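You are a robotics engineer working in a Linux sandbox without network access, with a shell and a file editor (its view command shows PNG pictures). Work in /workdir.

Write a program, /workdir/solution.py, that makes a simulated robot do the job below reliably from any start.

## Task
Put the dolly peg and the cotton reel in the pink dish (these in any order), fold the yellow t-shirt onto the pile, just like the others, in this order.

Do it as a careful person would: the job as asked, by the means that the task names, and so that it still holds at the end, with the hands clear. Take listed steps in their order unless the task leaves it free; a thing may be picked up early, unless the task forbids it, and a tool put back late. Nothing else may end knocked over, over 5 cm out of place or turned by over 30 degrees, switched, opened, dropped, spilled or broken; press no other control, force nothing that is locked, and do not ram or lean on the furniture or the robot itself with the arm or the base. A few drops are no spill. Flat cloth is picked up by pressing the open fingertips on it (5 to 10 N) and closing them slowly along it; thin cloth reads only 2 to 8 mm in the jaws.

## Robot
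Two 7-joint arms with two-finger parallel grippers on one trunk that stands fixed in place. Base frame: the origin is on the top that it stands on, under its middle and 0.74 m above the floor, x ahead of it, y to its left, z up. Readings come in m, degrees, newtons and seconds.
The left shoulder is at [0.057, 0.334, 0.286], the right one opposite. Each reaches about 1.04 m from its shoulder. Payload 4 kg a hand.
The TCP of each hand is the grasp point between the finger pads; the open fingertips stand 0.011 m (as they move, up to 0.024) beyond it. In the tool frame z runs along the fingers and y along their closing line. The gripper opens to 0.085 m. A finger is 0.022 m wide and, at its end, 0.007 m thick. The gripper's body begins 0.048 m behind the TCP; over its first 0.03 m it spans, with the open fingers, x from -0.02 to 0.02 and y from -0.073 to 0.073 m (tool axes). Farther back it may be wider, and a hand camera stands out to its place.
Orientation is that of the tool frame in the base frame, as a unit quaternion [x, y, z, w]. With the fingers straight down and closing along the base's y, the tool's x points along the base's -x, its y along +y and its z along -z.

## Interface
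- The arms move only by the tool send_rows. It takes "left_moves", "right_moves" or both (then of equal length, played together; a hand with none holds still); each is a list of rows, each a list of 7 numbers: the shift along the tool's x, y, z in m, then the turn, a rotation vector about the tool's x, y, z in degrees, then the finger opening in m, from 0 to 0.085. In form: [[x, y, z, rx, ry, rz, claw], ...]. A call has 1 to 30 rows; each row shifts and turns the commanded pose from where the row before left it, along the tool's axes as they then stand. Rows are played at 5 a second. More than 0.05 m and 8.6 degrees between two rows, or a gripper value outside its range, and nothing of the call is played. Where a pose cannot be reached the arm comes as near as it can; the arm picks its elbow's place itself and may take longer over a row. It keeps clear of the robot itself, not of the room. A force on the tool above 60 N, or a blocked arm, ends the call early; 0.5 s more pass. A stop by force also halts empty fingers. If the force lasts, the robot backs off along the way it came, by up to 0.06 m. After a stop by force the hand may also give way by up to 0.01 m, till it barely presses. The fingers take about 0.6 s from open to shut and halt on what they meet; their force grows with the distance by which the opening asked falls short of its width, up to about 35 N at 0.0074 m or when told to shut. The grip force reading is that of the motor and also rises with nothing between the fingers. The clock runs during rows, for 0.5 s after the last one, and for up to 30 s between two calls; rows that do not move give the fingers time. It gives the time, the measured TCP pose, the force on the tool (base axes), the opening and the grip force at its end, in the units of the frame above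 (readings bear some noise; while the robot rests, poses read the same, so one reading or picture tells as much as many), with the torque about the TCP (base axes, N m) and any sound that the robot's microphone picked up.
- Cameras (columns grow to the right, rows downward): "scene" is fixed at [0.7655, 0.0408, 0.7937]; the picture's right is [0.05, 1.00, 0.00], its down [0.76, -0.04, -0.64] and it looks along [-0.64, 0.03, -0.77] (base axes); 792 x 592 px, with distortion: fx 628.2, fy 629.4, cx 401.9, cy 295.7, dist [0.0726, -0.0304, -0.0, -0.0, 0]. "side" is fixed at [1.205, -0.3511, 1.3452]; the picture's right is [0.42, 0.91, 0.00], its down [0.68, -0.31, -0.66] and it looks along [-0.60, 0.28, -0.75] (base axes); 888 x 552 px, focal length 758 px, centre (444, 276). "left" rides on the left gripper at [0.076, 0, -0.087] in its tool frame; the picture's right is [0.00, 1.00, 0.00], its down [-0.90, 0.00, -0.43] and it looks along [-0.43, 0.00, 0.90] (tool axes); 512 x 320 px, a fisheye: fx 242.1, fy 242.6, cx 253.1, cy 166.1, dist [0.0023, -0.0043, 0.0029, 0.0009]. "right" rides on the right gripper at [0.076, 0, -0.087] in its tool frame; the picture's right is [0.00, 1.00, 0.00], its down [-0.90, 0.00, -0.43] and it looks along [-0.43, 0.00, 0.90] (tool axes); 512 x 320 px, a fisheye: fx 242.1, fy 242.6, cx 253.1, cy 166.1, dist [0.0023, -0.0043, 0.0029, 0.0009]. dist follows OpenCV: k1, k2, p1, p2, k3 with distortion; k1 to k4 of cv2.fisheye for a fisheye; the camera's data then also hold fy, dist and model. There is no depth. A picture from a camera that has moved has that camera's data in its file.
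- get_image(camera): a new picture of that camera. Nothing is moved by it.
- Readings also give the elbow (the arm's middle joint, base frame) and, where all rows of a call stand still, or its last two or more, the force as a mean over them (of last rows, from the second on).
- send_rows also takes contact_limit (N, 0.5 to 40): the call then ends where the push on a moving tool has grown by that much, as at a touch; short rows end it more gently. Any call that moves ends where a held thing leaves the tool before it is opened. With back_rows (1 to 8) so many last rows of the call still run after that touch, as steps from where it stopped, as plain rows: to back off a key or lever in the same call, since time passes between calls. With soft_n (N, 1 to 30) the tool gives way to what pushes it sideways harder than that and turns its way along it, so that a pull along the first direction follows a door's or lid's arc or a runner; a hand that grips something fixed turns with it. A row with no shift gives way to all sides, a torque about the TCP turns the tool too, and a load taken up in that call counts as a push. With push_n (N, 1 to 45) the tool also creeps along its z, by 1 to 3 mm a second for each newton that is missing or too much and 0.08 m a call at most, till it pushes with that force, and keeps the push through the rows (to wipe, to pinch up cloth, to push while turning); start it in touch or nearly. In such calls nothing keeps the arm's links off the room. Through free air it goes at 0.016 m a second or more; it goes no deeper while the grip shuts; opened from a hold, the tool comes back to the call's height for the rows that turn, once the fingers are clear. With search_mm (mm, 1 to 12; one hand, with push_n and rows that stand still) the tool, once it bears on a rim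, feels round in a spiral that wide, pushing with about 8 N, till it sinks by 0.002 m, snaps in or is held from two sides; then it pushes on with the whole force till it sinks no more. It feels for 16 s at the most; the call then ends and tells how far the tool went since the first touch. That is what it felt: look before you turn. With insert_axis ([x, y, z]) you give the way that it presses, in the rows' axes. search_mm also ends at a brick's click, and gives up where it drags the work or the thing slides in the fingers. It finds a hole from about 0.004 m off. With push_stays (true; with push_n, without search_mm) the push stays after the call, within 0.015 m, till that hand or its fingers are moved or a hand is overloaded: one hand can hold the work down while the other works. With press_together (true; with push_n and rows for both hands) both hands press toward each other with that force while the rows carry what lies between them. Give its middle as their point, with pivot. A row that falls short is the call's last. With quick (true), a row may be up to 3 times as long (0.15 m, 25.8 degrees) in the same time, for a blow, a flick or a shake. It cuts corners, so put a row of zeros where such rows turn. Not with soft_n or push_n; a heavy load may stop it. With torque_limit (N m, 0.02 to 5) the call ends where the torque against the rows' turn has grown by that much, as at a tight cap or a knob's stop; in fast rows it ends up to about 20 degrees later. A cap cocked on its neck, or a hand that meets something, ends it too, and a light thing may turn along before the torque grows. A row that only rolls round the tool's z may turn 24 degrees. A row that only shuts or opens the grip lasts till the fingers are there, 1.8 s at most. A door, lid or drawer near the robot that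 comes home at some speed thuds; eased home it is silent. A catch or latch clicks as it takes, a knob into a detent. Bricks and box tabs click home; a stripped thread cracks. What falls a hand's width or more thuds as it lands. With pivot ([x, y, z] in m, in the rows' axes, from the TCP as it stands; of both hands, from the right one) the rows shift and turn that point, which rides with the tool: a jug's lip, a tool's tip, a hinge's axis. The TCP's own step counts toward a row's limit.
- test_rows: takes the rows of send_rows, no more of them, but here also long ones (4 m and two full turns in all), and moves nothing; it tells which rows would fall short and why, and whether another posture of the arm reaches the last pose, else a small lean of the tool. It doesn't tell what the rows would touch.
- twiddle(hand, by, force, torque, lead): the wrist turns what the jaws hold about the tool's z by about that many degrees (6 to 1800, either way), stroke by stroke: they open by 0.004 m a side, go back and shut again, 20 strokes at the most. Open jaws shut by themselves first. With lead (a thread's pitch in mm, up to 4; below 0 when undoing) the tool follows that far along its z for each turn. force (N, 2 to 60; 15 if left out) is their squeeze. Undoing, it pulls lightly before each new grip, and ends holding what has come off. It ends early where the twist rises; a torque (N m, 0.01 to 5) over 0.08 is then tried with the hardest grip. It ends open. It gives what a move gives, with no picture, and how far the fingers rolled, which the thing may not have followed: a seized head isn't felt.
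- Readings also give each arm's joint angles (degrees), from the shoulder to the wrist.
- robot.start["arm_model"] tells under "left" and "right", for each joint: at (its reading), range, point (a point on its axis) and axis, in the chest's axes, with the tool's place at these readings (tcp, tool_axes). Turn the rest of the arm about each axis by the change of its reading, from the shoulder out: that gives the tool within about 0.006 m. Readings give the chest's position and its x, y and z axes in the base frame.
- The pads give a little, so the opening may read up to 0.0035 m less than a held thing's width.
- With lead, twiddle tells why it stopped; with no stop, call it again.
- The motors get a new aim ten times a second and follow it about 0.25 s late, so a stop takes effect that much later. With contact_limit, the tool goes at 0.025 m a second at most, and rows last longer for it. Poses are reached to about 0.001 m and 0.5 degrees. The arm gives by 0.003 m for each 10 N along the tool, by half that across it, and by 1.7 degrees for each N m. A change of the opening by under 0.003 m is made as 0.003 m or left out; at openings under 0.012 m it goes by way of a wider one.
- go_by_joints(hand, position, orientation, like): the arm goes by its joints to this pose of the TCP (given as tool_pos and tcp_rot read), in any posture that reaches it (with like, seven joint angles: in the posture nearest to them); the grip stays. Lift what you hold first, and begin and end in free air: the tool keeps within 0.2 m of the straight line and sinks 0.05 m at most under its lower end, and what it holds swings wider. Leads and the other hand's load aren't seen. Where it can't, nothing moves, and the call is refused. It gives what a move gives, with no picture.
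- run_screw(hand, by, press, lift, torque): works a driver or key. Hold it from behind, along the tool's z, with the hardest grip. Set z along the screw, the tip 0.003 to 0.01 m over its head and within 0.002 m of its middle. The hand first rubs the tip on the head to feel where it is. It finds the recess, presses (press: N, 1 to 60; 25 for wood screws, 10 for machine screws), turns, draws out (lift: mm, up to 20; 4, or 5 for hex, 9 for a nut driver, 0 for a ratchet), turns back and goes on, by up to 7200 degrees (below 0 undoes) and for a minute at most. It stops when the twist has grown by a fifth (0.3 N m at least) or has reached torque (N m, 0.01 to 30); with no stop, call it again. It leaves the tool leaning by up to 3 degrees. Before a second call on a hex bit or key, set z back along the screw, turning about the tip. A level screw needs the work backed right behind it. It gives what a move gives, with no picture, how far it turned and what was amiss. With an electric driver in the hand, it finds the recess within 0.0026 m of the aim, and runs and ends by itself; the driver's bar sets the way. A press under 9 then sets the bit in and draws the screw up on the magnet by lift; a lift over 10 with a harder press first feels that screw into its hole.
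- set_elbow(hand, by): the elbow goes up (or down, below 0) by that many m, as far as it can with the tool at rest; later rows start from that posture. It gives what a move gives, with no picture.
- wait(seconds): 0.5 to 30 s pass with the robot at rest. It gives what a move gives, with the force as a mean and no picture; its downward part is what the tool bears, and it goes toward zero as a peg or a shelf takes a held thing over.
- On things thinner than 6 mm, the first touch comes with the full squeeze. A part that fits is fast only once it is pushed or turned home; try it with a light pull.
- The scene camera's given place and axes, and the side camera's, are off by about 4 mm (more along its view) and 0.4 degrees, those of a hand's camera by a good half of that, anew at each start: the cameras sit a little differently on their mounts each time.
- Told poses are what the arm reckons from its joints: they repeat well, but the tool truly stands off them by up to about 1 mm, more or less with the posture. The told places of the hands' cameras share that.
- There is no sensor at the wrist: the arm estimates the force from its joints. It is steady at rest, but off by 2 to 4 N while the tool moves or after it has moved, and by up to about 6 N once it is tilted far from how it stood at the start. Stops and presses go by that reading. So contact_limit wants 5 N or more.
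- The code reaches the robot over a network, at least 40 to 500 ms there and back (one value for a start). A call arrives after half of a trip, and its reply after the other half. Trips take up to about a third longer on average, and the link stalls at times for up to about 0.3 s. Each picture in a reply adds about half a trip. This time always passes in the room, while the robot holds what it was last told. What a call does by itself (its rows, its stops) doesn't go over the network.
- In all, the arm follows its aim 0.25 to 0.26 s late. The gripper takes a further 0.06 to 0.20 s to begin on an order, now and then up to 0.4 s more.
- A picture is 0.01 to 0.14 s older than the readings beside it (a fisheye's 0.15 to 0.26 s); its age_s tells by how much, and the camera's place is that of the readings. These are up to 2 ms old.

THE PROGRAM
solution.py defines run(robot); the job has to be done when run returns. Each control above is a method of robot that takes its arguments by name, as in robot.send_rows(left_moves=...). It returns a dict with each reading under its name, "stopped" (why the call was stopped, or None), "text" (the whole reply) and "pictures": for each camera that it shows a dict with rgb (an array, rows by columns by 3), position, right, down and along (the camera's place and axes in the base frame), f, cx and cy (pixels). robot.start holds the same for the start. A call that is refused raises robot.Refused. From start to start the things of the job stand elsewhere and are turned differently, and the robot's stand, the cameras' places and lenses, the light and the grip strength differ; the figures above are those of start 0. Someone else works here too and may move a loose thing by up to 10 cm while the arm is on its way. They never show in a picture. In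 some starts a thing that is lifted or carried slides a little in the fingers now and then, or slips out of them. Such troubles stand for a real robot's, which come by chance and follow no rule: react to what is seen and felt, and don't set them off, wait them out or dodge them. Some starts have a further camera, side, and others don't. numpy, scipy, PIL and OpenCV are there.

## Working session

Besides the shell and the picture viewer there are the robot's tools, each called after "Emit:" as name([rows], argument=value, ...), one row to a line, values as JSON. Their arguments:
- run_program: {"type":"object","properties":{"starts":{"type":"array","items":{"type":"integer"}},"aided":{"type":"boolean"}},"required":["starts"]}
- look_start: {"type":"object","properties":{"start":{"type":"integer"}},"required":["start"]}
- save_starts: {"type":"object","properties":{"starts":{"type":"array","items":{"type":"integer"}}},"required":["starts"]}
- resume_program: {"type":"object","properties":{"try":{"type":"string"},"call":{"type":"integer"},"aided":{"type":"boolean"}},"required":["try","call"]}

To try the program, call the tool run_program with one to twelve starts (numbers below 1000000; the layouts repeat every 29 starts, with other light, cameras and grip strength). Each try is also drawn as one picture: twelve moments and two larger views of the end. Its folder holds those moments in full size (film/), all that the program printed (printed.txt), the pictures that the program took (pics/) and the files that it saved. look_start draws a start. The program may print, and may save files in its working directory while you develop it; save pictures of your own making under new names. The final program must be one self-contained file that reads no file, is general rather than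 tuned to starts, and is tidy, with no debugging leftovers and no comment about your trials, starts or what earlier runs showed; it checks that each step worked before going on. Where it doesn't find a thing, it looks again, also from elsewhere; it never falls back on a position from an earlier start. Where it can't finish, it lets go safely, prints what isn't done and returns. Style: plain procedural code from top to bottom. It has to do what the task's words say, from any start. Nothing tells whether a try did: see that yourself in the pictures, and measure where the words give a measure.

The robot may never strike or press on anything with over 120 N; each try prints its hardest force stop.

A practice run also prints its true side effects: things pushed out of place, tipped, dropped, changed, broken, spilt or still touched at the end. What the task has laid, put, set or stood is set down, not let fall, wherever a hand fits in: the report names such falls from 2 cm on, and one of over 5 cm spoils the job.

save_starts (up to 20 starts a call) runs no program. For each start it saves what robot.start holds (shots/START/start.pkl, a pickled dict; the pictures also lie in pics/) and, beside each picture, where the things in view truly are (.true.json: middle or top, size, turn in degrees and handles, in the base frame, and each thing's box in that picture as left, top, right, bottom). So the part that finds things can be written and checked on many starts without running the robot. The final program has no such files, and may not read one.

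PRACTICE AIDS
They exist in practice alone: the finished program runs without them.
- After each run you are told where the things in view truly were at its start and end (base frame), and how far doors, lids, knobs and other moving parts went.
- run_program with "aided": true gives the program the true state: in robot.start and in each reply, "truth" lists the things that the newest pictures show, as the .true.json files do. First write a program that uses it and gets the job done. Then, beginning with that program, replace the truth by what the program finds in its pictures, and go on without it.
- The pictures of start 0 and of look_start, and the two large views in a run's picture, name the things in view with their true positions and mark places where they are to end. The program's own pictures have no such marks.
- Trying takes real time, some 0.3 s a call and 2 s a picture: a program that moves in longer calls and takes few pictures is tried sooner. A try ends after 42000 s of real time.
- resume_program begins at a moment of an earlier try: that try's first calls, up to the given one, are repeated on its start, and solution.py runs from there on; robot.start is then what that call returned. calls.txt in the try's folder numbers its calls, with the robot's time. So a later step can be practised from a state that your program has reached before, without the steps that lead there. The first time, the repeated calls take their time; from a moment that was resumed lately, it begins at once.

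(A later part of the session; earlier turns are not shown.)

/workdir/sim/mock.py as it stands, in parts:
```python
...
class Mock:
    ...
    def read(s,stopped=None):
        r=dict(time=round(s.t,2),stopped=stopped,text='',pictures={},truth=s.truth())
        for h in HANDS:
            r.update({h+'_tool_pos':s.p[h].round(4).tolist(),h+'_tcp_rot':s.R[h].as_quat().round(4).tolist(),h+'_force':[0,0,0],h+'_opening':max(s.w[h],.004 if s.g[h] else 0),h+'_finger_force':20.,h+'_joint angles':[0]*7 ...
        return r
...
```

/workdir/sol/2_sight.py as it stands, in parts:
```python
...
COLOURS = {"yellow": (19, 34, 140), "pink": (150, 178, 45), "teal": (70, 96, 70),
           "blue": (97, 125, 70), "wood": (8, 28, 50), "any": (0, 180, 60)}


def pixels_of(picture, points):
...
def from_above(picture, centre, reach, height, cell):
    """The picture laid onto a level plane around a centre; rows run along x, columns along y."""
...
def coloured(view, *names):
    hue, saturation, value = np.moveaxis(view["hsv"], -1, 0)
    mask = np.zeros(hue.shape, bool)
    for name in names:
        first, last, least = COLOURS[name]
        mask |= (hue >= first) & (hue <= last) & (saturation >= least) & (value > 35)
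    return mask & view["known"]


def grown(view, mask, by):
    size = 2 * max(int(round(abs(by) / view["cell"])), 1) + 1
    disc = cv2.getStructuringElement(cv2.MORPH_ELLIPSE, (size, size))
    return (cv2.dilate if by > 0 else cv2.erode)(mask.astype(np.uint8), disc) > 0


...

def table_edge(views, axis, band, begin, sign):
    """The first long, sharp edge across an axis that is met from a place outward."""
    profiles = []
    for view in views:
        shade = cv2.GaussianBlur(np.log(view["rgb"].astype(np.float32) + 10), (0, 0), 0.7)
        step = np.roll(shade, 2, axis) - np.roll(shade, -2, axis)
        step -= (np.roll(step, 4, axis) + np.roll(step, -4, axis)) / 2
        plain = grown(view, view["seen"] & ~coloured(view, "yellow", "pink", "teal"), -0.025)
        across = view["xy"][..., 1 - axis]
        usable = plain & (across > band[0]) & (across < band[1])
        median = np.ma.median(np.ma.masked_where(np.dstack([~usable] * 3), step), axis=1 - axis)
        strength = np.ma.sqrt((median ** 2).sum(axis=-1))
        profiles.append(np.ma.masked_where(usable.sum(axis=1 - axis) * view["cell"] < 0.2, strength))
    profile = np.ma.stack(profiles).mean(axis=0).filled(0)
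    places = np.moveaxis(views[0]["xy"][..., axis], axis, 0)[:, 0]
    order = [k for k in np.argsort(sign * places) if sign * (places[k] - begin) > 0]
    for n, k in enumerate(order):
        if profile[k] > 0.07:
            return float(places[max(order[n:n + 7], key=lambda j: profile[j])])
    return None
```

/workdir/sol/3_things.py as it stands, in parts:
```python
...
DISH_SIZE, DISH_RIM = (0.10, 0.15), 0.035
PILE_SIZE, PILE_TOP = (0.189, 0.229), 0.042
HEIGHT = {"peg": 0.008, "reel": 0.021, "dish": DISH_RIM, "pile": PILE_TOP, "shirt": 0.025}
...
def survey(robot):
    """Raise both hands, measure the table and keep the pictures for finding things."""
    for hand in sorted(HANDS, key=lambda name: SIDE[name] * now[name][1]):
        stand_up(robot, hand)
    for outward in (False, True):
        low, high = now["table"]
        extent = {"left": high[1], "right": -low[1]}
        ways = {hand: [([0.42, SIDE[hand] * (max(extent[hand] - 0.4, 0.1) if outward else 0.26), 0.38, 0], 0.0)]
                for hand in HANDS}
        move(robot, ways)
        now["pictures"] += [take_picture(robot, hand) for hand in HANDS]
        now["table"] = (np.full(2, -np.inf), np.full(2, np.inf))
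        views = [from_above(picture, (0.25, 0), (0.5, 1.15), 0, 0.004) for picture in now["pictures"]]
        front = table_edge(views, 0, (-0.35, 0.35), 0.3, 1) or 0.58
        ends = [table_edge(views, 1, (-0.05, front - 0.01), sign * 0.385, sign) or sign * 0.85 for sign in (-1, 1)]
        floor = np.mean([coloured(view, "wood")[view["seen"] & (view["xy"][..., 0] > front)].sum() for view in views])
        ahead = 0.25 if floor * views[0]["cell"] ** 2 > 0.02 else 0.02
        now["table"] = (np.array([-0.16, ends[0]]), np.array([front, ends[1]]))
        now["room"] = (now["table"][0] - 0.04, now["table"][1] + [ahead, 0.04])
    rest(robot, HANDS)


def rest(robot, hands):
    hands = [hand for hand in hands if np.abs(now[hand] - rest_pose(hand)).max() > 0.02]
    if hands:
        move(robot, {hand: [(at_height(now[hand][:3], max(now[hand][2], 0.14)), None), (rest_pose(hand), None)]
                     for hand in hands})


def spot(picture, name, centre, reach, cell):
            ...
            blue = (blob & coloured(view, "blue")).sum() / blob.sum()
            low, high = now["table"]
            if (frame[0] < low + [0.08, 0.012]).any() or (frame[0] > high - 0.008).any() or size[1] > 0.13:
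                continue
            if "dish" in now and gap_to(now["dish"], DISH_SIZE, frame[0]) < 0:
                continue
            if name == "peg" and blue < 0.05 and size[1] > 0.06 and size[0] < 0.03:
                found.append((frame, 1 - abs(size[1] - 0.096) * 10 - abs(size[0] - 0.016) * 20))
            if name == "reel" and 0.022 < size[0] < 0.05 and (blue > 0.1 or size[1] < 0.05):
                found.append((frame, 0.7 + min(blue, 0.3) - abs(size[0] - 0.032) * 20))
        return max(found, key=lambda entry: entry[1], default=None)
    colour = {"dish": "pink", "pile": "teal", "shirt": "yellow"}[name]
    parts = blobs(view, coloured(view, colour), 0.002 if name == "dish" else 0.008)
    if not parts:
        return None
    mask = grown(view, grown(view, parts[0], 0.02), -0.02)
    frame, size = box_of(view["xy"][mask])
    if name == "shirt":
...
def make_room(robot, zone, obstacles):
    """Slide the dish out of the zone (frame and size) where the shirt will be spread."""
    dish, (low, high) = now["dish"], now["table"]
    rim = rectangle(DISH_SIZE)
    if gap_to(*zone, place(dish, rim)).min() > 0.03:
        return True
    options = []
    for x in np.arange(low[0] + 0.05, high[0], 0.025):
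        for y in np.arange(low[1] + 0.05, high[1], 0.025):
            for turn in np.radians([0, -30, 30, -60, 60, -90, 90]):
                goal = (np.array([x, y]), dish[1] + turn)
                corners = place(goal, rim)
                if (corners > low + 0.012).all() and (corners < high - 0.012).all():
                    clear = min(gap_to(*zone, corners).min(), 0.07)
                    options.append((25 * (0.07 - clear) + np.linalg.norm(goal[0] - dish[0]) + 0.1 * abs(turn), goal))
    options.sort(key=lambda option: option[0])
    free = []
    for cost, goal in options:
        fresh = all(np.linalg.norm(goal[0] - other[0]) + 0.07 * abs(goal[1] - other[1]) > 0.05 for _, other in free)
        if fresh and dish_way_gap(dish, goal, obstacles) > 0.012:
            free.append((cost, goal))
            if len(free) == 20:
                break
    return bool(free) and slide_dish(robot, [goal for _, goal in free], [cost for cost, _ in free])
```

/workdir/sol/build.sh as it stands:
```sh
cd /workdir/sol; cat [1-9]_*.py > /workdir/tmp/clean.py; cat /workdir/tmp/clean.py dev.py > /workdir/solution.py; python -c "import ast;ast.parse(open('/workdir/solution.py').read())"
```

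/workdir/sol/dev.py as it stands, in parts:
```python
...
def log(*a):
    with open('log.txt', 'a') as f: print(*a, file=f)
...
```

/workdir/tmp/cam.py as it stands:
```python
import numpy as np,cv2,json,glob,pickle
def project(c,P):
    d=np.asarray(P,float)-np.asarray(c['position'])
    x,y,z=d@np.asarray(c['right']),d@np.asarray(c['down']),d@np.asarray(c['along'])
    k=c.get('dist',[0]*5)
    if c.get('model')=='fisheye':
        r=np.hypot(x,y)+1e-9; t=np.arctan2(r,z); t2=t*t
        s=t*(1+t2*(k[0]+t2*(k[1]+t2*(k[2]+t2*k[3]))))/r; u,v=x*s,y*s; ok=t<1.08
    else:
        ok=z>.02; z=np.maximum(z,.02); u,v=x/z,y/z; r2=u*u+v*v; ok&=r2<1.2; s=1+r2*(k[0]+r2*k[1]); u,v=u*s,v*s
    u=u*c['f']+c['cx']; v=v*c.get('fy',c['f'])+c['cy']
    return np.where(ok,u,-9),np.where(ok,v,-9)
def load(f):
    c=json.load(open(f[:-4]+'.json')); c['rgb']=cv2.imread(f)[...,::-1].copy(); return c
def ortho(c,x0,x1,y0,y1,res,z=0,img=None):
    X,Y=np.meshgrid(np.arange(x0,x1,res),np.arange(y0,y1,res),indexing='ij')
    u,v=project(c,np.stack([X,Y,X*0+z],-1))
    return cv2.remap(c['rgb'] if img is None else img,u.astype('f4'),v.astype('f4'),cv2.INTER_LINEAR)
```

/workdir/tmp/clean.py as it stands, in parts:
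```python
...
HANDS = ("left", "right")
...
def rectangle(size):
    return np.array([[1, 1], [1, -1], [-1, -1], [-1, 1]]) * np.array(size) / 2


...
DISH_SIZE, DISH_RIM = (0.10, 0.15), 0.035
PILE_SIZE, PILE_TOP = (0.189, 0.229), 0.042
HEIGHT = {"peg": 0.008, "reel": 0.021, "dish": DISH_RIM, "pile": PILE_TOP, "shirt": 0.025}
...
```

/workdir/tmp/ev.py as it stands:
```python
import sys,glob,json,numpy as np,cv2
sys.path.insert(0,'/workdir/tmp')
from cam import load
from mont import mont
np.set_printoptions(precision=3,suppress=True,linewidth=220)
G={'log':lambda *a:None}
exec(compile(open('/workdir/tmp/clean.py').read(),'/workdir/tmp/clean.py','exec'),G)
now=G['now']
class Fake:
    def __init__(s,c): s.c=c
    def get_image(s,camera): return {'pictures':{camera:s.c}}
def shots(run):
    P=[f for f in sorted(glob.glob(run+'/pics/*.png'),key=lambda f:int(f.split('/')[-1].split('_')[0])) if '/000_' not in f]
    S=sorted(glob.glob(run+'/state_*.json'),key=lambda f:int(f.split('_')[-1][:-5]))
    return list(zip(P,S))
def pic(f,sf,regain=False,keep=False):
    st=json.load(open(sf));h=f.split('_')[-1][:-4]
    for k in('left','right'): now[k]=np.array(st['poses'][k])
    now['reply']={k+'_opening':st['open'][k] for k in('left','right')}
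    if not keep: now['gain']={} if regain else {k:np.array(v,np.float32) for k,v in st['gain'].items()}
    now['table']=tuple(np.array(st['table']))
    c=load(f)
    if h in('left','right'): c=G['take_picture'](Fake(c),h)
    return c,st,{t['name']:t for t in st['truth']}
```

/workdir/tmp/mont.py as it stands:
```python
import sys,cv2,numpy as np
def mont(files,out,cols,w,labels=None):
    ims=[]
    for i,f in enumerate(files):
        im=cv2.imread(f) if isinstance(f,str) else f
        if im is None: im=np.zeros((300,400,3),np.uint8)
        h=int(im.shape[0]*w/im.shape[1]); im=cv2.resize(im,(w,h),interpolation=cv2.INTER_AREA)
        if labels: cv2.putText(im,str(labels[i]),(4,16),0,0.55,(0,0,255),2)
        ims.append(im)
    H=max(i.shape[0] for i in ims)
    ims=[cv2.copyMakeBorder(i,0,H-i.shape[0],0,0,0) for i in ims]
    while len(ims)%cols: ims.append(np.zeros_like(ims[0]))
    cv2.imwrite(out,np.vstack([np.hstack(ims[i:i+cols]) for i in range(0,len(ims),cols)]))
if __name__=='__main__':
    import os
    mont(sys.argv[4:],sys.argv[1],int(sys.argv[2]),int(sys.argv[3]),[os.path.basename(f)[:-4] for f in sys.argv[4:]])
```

View /workdir/tmp/a.png

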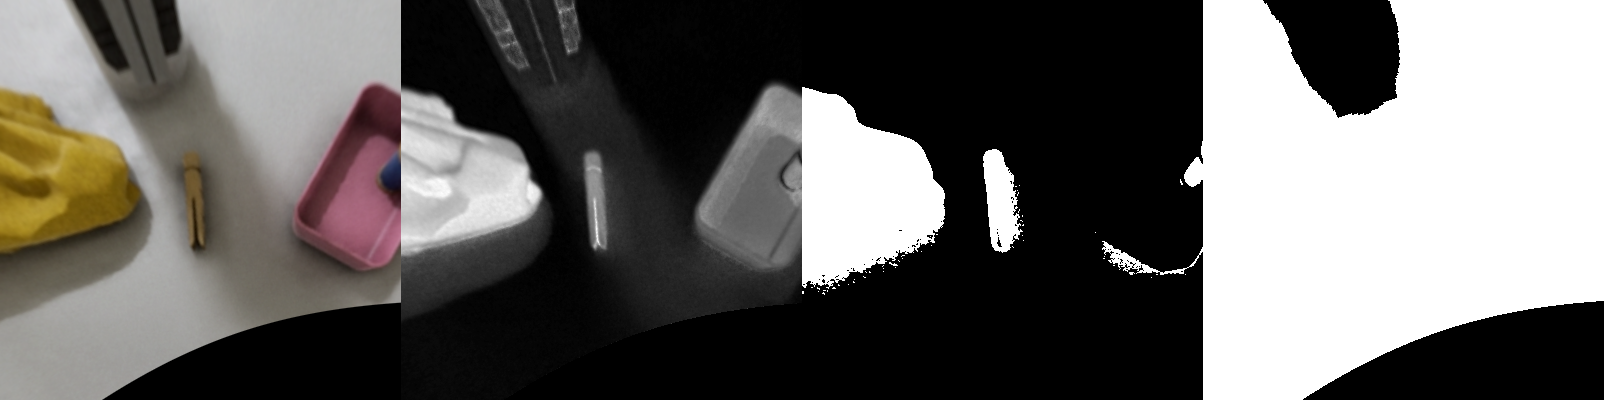

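```bash
cd /workdir; python - <<'E'
p='sol/2_sight.py';s=open(p).read()
s=s.replace('''        mask |= (hue >= first) & (hue <= last) & (saturation >= least) & (value > 35)
    return mask & view["known"]''','''        mask |= (hue >= first) & (hue <= last) & (saturation >= least)
    return mask & (value > 35) & (saturation > 125 - 0.4 * value) & view["known"]''')
s=s[:s.index('def table_edge')]+'''def edge_profile(views, axis, band):
    """Places along an axis and how sharp a long, straight edge runs across each."""
    profiles = []
    for view in views:
        shade = cv2.GaussianBlur(np.log(view["rgb"].astype(np.float32) + 10), (0, 0), 0.7)
        step = np.roll(shade, 2, axis) - np.roll(shade, -2, axis)
        step -= (np.roll(step, 4, axis) + np.roll(step, -4, axis)) / 2
        plain = grown(view, view["seen"] & ~coloured(view, "yellow", "pink", "teal"), -0.025)
        across = view["xy"][..., 1 - axis]
        usable = plain & (across > band[0]) & (across < band[1])
        median = np.ma.median(np.ma.masked_where(np.dstack([~usable] * 3), step), axis=1 - axis)
        strength = np.ma.sqrt((median ** 2).sum(axis=-1))
        profiles.append(np.ma.masked_where(usable.sum(axis=1 - axis) * view["cell"] < 0.2, strength))
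    places = np.moveaxis(views[0]["xy"][..., axis], axis, 0)[:, 0]
    return places.astype(float), np.ma.stack(profiles).mean(axis=0).filled(0)


def measure_table(pictures):
    """Keep the corners of the table's top, and of the room that the arms may use over it."""
    now["table"] = (np.full(2, -np.inf), np.full(2, np.inf))
    views = [from_above(picture, (0.25, 0), (0.5, 1.15), 0, 0.004) for picture in pictures]
    x, sharp = edge_profile(views, 0, (-0.35, 0.35))
    edges = np.flatnonzero((x > 0.3) & (sharp > 0.07))
    front = x[edges[0] + np.argmax(sharp[edges[0]:edges[0] + 7])] if len(edges) else 0.5
    y, sharp = edge_profile(views, 1, (front - 0.55, front - 0.01))
    pairs = np.sqrt(np.minimum(sharp, 0.3) + 0.01)
    pairs = pairs[:, None] * pairs * (np.abs(y - y[:, None] - TABLE_SIZE[1]) < 0.022) * (y[:, None] < -0.37) * (y > 0.37)
    right, left = y[list(np.unravel_index(np.argmax(pairs), pairs.shape))]
    floor = np.mean([coloured(view, "wood")[view["xy"][..., 0] > front].sum() for view in views]) * 0.004 ** 2
    now["table"] = (np.array([front - TABLE_SIZE[0], right]), np.array([front, left]))
    now["room"] = (now["table"][0] - 0.02, now["table"][1] + [0.25 if floor > 0.02 else 0.02, 0.03])
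'''
s=s.replace('''"any": (0, 180, 60)}
''','''"any": (0, 180, 60)}
TABLE_SIZE = (0.71, 1.39)
''')
open(p,'w').write(s)
p='sol/3_things.py';s=open(p).read()
a=s.index('        now["table"] = (np.full(2, -np.inf)');b=s.index('    rest(robot, HANDS)\n\n\ndef rest')
s=s[:a]+'        measure_table(now["pictures"])\n'+s[b:]
open(p,'w').write(s)
E
sh sol/build.sh; cd tmp; cat > d.py <<'E'
from ev import *
import collections
E=collections.defaultdict(list);ims=[]
for run in sorted(glob.glob('/workdir/runs/009_*')):
    sh=shots(run);P=[pic(*x,regain=(i==0),keep=i>0)[0] for i,x in enumerate(sh[:4])]
    G['measure_table'](P[:2]);t1=now['table'];G['measure_table'](P);tab=now['table'];print(run[-7:],t1,tab,now['room'][1][0])
    now['table']=(np.full(2,-9),np.full(2,9));v=[G['from_above'](p,(.2,0),(.55,1.1),0,.004) for p in P[2:]];im=np.where((v[0]['seen']&(v[0]['xy'][...,1]>0)|~v[1]['seen'])[...,None],v[0]['rgb'],v[1]['rgb'])[...,::-1].copy()
    q=((np.array(tab)-v[0]['xy'][0,0])/.004).astype(int)[:,::-1];cv2.rectangle(im,tuple(map(int,q[0])),tuple(map(int,q[1])),(0,0,255),1);ims.append(im)
    for f,sf in sh[4:40]:
        c,st,T=pic(f,sf,keep=True);now['table']=tab;now.pop('dish',0)
        if 'pink dish' in T: now['dish']=(np.array(T['pink dish']['centre'][:2]),np.radians(T['pink dish']['yaw']+90))
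        for n,k,off in(('peg','dolly peg',0),('reel','cotton reel',0),('dish','pink dish',90),('pile','folded teal t-shirt',90)):
            if k not in T: continue
            t=np.array(T[k]['centre']);d=np.hypot(*(t[:2]-c['position'][:2]))
            if d>.17 or n in('peg','reel') and ('dish' not in now or G['gap_to'](now['dish'],G['DISH_SIZE'],t[:2])<0): continue
            r=G['spot'](c,n,t[:2],.25,.002)
            if r is None: print('  miss',f[-22:],n,st['who'],d.round(2));continue
            e=r[0][0]-t[:2];a=np.degrees(G['wrap'](r[0][1]-np.radians(T[k]['yaw']+off),np.pi));E[n].append([*e,a,r[1]])
            if np.hypot(*e)>.008 or r[1]<.6: print('  off',f[-22:],n,st['who'],e,round(a),round(r[1],2))
for n,e in E.items(): print(n,len(e),np.mean(e,0),np.std(e,0))
mont(ims,'a.png',3,550)
E
python d.py
```

```text
_start0 (array([-0.22 , -0.454]), array([0.49 , 0.918])) (array([-0.22 , -0.466]), array([0.49 , 0.918])) 0.7399987578392029
  off rt0/pics/014_right.png reel take_picture/look_at/find/find_pile [-0.  0.] -45 0.56
  off rt0/pics/016_right.png reel take_picture/look_at/find/find_pile [ 0.008 -0.003] 29 0.6
  miss art0/pics/020_left.png reel take_picture/look_at/find/find_pile 0.16
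  miss rt0/pics/027_right.png peg take_picture/look_at/find/find_pile 0.15
  miss rt0/pics/029_right.png peg take_picture/look_at/find/find_pile 0.13
  miss art0/pics/033_left.png dish take_picture/look_at/find/find_pile 0.07
  miss art0/pics/035_left.png peg take_picture/look_at/find/find_pile 0.15
_start1 (array([-0.216, -0.402]), array([0.494, 0.982])) (array([-0.216, -0.418]), array([0.494, 0.982])) 0.7439987659454346
  off rt1/pics/021_right.png reel take_picture/look_at/find/find_dish [0.011 0.001] 3 0.67
  off rt1/pics/024_right.png reel take_picture/look_at/find/put_in_dish [-0.001  0.003] 3 0.58
  off art1/pics/059_left.png dish take_picture/set_in_dish/put_in_dish [-0.001 -0.   ] 0 0.52
  off rt1/pics/070_right.png dish take_picture/slide_dish/make_room [0.004 0.008] 0 0.96
start10 (array([-0.088, -0.57 ]), array([0.622, 0.842])) (array([-0.088, -0.57 ]), array([0.622, 0.842])) 0.6419985485076904
  off t10/pics/015_right.png pile take_picture/look_at/find/find_pile [-0.007 -0.003] 7 0.77
  miss rt10/pics/026_left.png reel take_picture/take_small/put_in_dish 0.1
  off rt10/pics/028_left.png reel take_picture/take_small/put_in_dish [-0.006 -0.006] -15 0.75
start11 (array([-0.088, -0.47 ]), array([0.622, 0.942])) (array([-0.088, -0.47 ]), array([0.622, 0.942])) 0.6419985485076904
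  miss rt11/pics/035_left.png reel take_picture/take_small/put_in_dish 0.1
  off rt11/pics/072_left.png dish take_picture/set_in_dish/put_in_dish [-0.004 -0.   ] 0 0.52
start13 (array([-0.22 , -0.642]), array([0.49 , 0.754])) (array([-0.22 , -0.642]), array([0.49 , 0.754])) 0.7399987578392029
  miss rt13/pics/016_left.png peg take_picture/look_at/find 0.12
  miss t13/pics/020_right.png reel take_picture/look_at/find/find_dish 0.06
  off t13/pics/033_right.png dish take_picture/set_in_dish/put_in_dish [ 0.004 -0.003] 0 0.57
_start2 (array([-0.216, -0.942]), array([0.494, 0.43 ])) (array([-0.216, -0.946]), array([0.494, 0.43 ])) 0.7439987659454346
  off rt2/pics/057_right.png dish take_picture/set_in_dish/put_in_dish [0.001 0.001] 0 0.54
start22 (array([-0.22, -0.49]), array([0.49 , 0.922])) (array([-0.22 , -0.466]), array([0.49 , 0.926])) 0.7399987578392029
  miss t22/pics/028_right.png reel take_picture/take_small/put_in_dish 0.07
  miss t22/pics/050_right.png dish take_picture/take_small/put_in_dish 0.14
  miss t22/pics/052_right.png dish take_picture/take_small/put_in_dish 0.14
start26 (array([-0.268, -0.526]), array([0.442, 0.874])) (array([-0.268, -0.522]), array([0.442, 0.878])) 0.6919988393783569
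  miss rt26/pics/017_left.png dish take_picture/look_at/find 0.17
  off t26/pics/026_right.png reel take_picture/take_small/put_in_dish [-0.003 -0.003] -51 0.59
  miss t26/pics/028_right.png reel take_picture/take_small/put_in_dish 0.07
  off t26/pics/034_right.png dish take_picture/set_in_dish/put_in_dish [-0.001 -0.004] 0 0.54
  miss t26/pics/049_right.png dish take_picture/take_small/put_in_dish 0.05
  miss t26/pics/051_right.png dish take_picture/take_small/put_in_dish 0.05
_start3 (array([-0.268, -0.518]), array([0.442, 0.882])) (array([-0.268, -0.514]), array([0.442, 0.882])) 0.6919988393783569
  miss rt3/pics/038_right.png peg take_picture/set_in_dish/put_in_dish 0.13
  off rt3/pics/062_right.png dish take_picture/set_in_dish/put_in_dish [0.002 0.005] 3 0.6
  off rt3/pics/066_right.png dish take_picture/set_in_dish/put_in_dish [-0.003  0.005] 3 0.54
_start4 (array([-0.22 , -0.946]), array([0.49 , 0.434])) (array([-0.22 , -0.946]), array([0.49 , 0.434])) 0.7399987578392029
  miss rt4/pics/020_right.png peg take_picture/look_at/find/find_dish 0.15
  off rt4/pics/025_right.png reel take_picture/take_small/put_in_dish [-0.004  0.001] -63 0.6
  miss rt4/pics/027_right.png peg take_picture/take_small/put_in_dish 0.16
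  miss rt4/pics/034_right.png peg take_picture/set_in_dish/put_in_dish 0.1
  off rt4/pics/034_right.png dish take_picture/set_in_dish/put_in_dish [ 0.001 -0.004] 2 0.54
  off rt4/pics/042_right.png peg take_picture/look_at/find_dish/put_in_dish [-0.004  0.017] 1 0.43
  off rt4/pics/044_right.png peg take_picture/look_at/find_dish/put_in_dish [-0.006  0.018] 1 0.44
  off rt4/pics/047_right.png pile take_picture/look_at/find/put_in_dish [0.02  0.015] 5 0.59
  miss rt4/pics/060_right.png peg take_picture/look_at/find_dish/put_in_dish 0.16
  off rt4/pics/063_right.png pile take_picture/look_at/find/put_in_dish [0.02  0.015] 5 0.59
_start6 (array([-0.22 , -0.454]), array([0.49 , 0.922])) (array([-0.22 , -0.462]), array([0.49 , 0.922])) 0.7399987578392029
  miss art6/pics/018_left.png reel take_picture/look_at/find 0.12
  off rt6/pics/061_right.png dish take_picture/set_in_dish/put_in_dish [-0.002  0.001] 2 0.49
_start8 (array([-0.22, -0.87]), array([0.49, 0.53])) (array([-0.22, -0.87]), array([0.49, 0.53])) 0.7399987578392029
  off art8/pics/015_left.png pile take_picture/look_at/find/find_pile [-0.001  0.009] 0 0.74
  off rt8/pics/019_right.png pile take_picture/look_at/find [0.015 0.032] -90 0.47
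  off rt8/pics/035_right.png dish take_picture/set_in_dish/put_in_dish [ 0.    -0.003] 0 0.53
  miss rt8/pics/047_right.png dish take_picture/look_at/find/put_in_dish 0.11
  miss rt8/pics/050_right.png dish take_picture/take_small/put_in_dish 0.09
  miss rt8/pics/052_right.png dish take_picture/take_small/put_in_dish 0.09
reel 32 [ -0.001  -0.001 -13.641   0.651] [ 0.004  0.003 37.017  0.059]
peg 55 [-0.001  0.001  0.084  0.829] [0.002 0.004 0.64  0.091]
dish 121 [ 0.001  0.001 -0.12   0.852] [0.003 0.003 1.316 0.135]
pile 15 [ 0.004  0.004 -3.6    0.722] [ 0.008  0.01  23.206  0.089]
```

View /workdir/tmp/a.png

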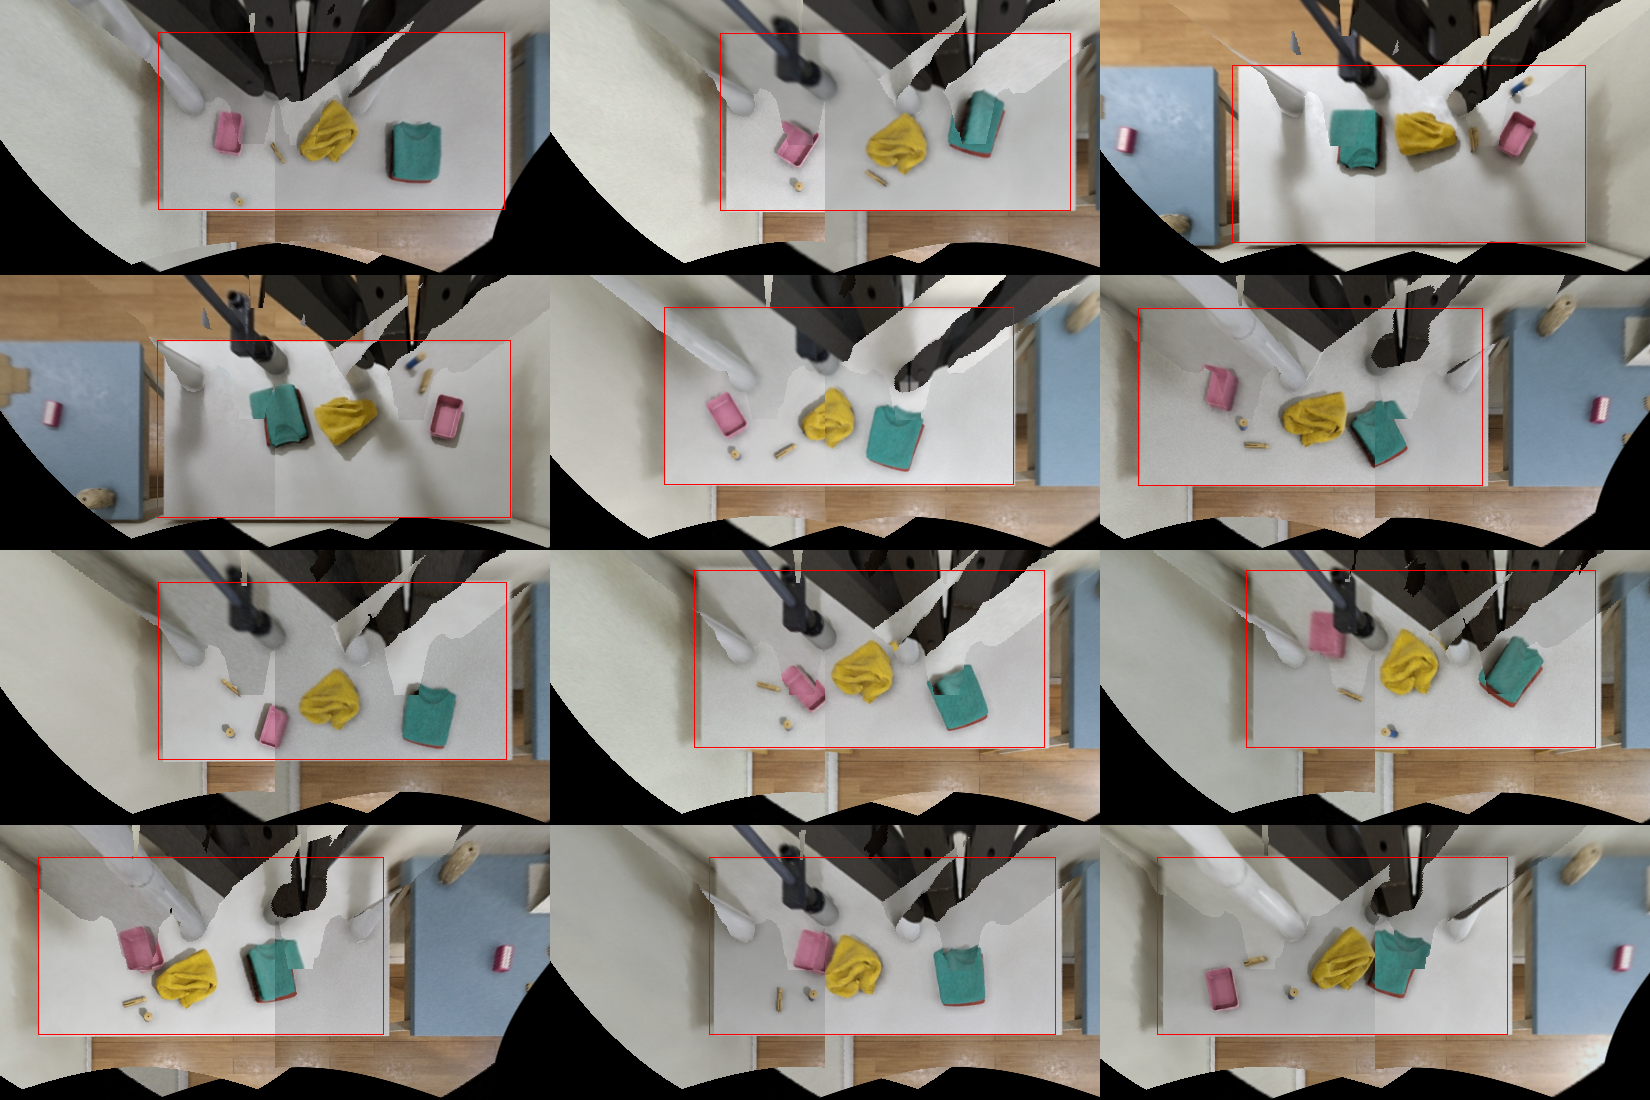

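```bash
cd /workdir; sed -i 's/pairs = np.sqrt(np.minimum(sharp, 0.3) + 0.01)/pairs = np.sqrt(sharp + 0.01)/; s/TABLE_SIZE\[1\]) < 0.022)/TABLE_SIZE[1]) < 0.018)/' sol/2_sight.py; sh sol/build.sh; cd tmp; cat > d.py <<'E'
from ev import *
ims=[];ims2=[]
for run in sorted(glob.glob('/workdir/runs/009_*')):
    sh=shots(run)
    P=[pic(*x,regain=(i==0),keep=i>0)[0] for i,x in enumerate(sh[:4])];G['measure_table'](P);tab=now['table'];print(tab)
    for f,sf in sh[4:12]:
        c,st,T=pic(f,sf,keep=True);now['table']=tab
        k='folded teal t-shirt'
        if 'find_pile' in st['who'] and k in T and 'start0' not in f:
            t=np.array(T[k]['centre'][:2]);v=G['from_above'](c,t,.2,.042,.001);im=v['rgb'][...,::-1].copy();im[~v['known']]//=2
            r=G['spot'](c,'pile',t,.25,.002)
            for fr,col in((r[0],(0,0,255)),((t,np.radians(T[k]['yaw']+90)),(255,0,0))):
                q=(G['place'](fr,G['rectangle'](G['PILE_SIZE']))-v['xy'][0,0])/.001;cv2.polylines(im,[q[:,::-1].astype('i4')],True,col,1)
            cv2.putText(im,'%s %.2f'%(run[-7:],r[1]),(5,15),0,.5,(0,0,255));ims.append(im)
        if 'take_small' in st['who'] and len(ims2)<10 and run[-2:] in('10','11','22','26','t4'):
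            t=np.array(T['cotton reel']['centre'][:2]);v=G['from_above'](c,t,.1,.021,.0005);im=v['rgb'][...,::-1].copy();im[~v['known']]//=2
            m=G['coloured'](v,'wood','blue','yellow');im[cv2.Canny(m.astype('u1')*255,1,2)>0]=(0,0,255);ims2.append(im)
mont(ims+ims2,'a.png',5,330)
E
python d.py
```

```text
(array([-0.22, -0.45]), array([0.49 , 0.942]))
(array([-0.216, -0.398]), array([0.494, 1.002]))
(array([-0.088, -0.546]), array([0.622, 0.842]))
(array([-0.088, -0.45 ]), array([0.622, 0.942]))
(array([-0.22 , -0.642]), array([0.49 , 0.758]))
(array([-0.216, -0.942]), array([0.494, 0.454]))
(array([-0.22 , -0.454]), array([0.49 , 0.946]))
(array([-0.268, -0.498]), array([0.442, 0.898]))
(array([-0.268, -0.494]), array([0.442, 0.902]))
(array([-0.22 , -0.946]), array([0.49 , 0.454]))
(array([-0.22 , -0.446]), array([0.49 , 0.946]))
(array([-0.22, -0.85]), array([0.49 , 0.554]))
```

View /workdir/tmp/a.png

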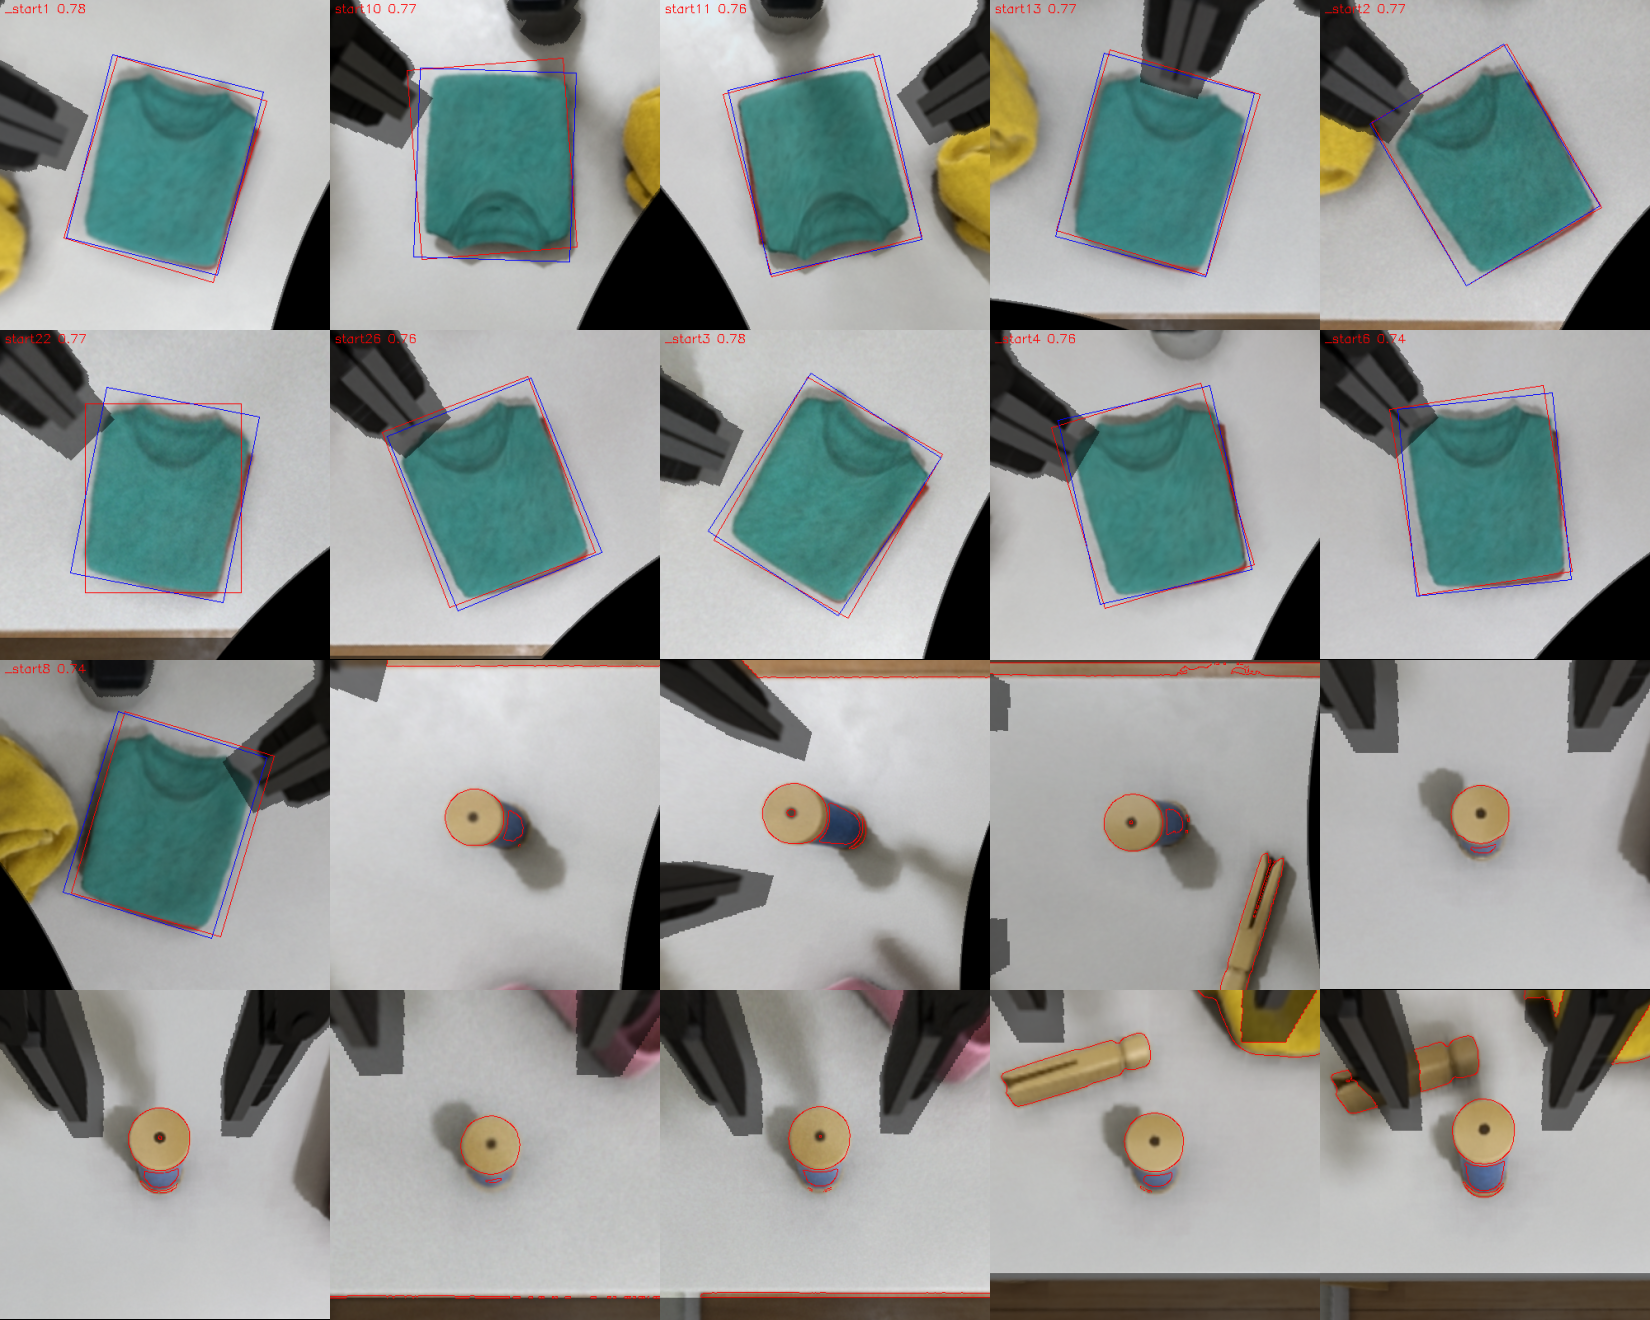

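```bash
cd /workdir; python - <<'E'
p='sol/3_things.py';s=open(p).read()
s=s.replace("PILE_SIZE, PILE_TOP = (0.189, 0.229), 0.042","PILE_SIZE, PILE_TOP = (0.168, 0.208), 0.042")
s=s.replace("(blue > 0.1 or size[1] < 0.05)","(blue > 0.05 or size[1] < 0.065)")
s=s.replace("0.7 + min(blue, 0.3) - abs(size[0] - 0.032) * 20","0.8 + min(blue, 0.2) - abs(size[0] - 0.034) * 20")
s=s.replace("for x in np.arange(low[0] + 0.05, high[0], 0.025):","for x in np.arange(0.1, high[0], 0.025):")
open(p,'w').write(s)
p='sol/2_sight.py';s=open(p).read()
s=s.replace('"blue": (97, 125, 70)','"blue": (97, 125, 55)')
open(p,'w').write(s)
E
sh sol/build.sh; cd runs; python ../tmp/mont.py ../tmp/a.png 4 420 006_start42/v0[1-8]*.png 006_start158/v0[1-8]*.png; tail -60 006_start42/solution.py
```

```text
exec(open('/workdir/tmp/lib0.py').read())
def run(robot):
    init(robot); load_model(robot.start); st=robot.start
    k=int(os.getcwd().split('start')[-1])//29
    print('variant',k)
    go(robot,left=[([.42,.2,.3],None,None)])
    jump(robot,'left',[.42,.2,.3],ori(-20)); jump(robot,'right',[.39,-.3,.25],ori(0))
    d=np.array(thing('pink dish',st)['centre'])
    for n,off in (('dolly peg',.025),('cotton reel',-.02)):
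        t=thing(n,st); c=np.array(t['centre']); peg='peg' in n
        hd=best_head('right',c,t['yaw'] if peg else 0); z=.027 if peg else .034
        go(robot,right=[([c[0],c[1],.12],hd,.06),([c[0],c[1],z],hd,.06)]); go(robot,right=[(None,None,0)]); say(n)
        a=np.radians(121); q=d[:2]+(off*.8*np.array([np.cos(a),np.sin(a)]) if peg else off*np.array([np.cos(a),np.sin(a)]))
        hd=best_head('right',q,31)
        q=d[:2]+np.array([np.cos(a),np.sin(a)])*(.035 if peg else -.025)+(0 if not peg else 0)
        if peg: q=d[:2]+.022*np.array([np.cos(a),np.sin(a)]); hd=best_head('right',q,31); 
        go(robot,right=[([c[0],c[1],.1],None,0),([q[0],q[1],.1],hd,0),([q[0],q[1],z+.006],hd,0)]); go(robot,right=[(None,None,.03 if peg else .045)]); go(robot,right=[([q[0],q[1],.15],None,None)]); say('put')
    t=thing('yellow t-shirt',st); c=np.array(t['centre'])
    p,top=[(t['corners'][2],.015),(t['own_corners'][2],.035),(t['corners'][1],.035),(t['corners'][2],.015)][k%4]
    p=np.array(p); u=(p-c)[:2]; u/=np.linalg.norm(u)
    if k%4==1: u=np.array([0,1.])
    w,F,across=[(.04,8,True),(.04,8,False),(.03,6,True)][k//4%3]
    def take(h,p,u,top=.015):
        q=p[:2]-u*(.022 if across else .012); a=np.degrees(np.arctan2(u[1],u[0]))
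        pinch(robot,h,q,best_head(h,q,a if across else a+90),w,F,top)
    take('right',p,u,top)
    q=pose('right')[0]
    go(robot,right=[([q[0],q[1]-.03,.2],None,0),([.36,.0,.55],40,0),([.38,.08,.68],50,0)],left=[([.42,.3,.3],None,None)]*2+[([.5,.45,.3],0,None)]); say('hang'); tell()
    snap(robot,'side','hang'); snap(robot,'scene','hang')
    t=shirt(); low=min(c[2] for c in t['own_corners']); L=.68-low
    go(robot,right=[([.36,.09,L-.02],50,0),([.36,-.26,max(L-.42,.12)],20,0)],left=[(None,None,None),([.38,.14,.25],-20,.085)]); say('laid'); tell()
    P=table_points(snap(robot,'left','laid')); snap(robot,'scene','laid')
    tip=P[np.argmax(P[:,1])]; near=P[np.linalg.norm(P-tip,axis=1)<.04]; u=tip-near.mean(0); u/=np.linalg.norm(u); print('tip',tip,u)
    take('left',tip,u)
    a=pose('left')[0]; D=L-.06
    go(robot,left=[([a[0],a[1],.15],None,0),([.42,D/2-.08,.48],-20,0)],right=[([.38,-.26,.3],None,0),([.42,-D/2-.08,.48],20,0)]); say('spread'); tell()
    snap(robot,'side','diag'); snap(robot,'scene','diag')
    go(robot,left=[([.46,D/2-.08,.33],-20,0),([.2,D/2-.08,.1],-30,0)],right=[([.46,-D/2-.08,.33],20,0),([.24,-D/2-.08,.1],20,0)]); say('laid2'); tell()
    snap(robot,'side','laid2'); snap(robot,'scene','laid2')
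```

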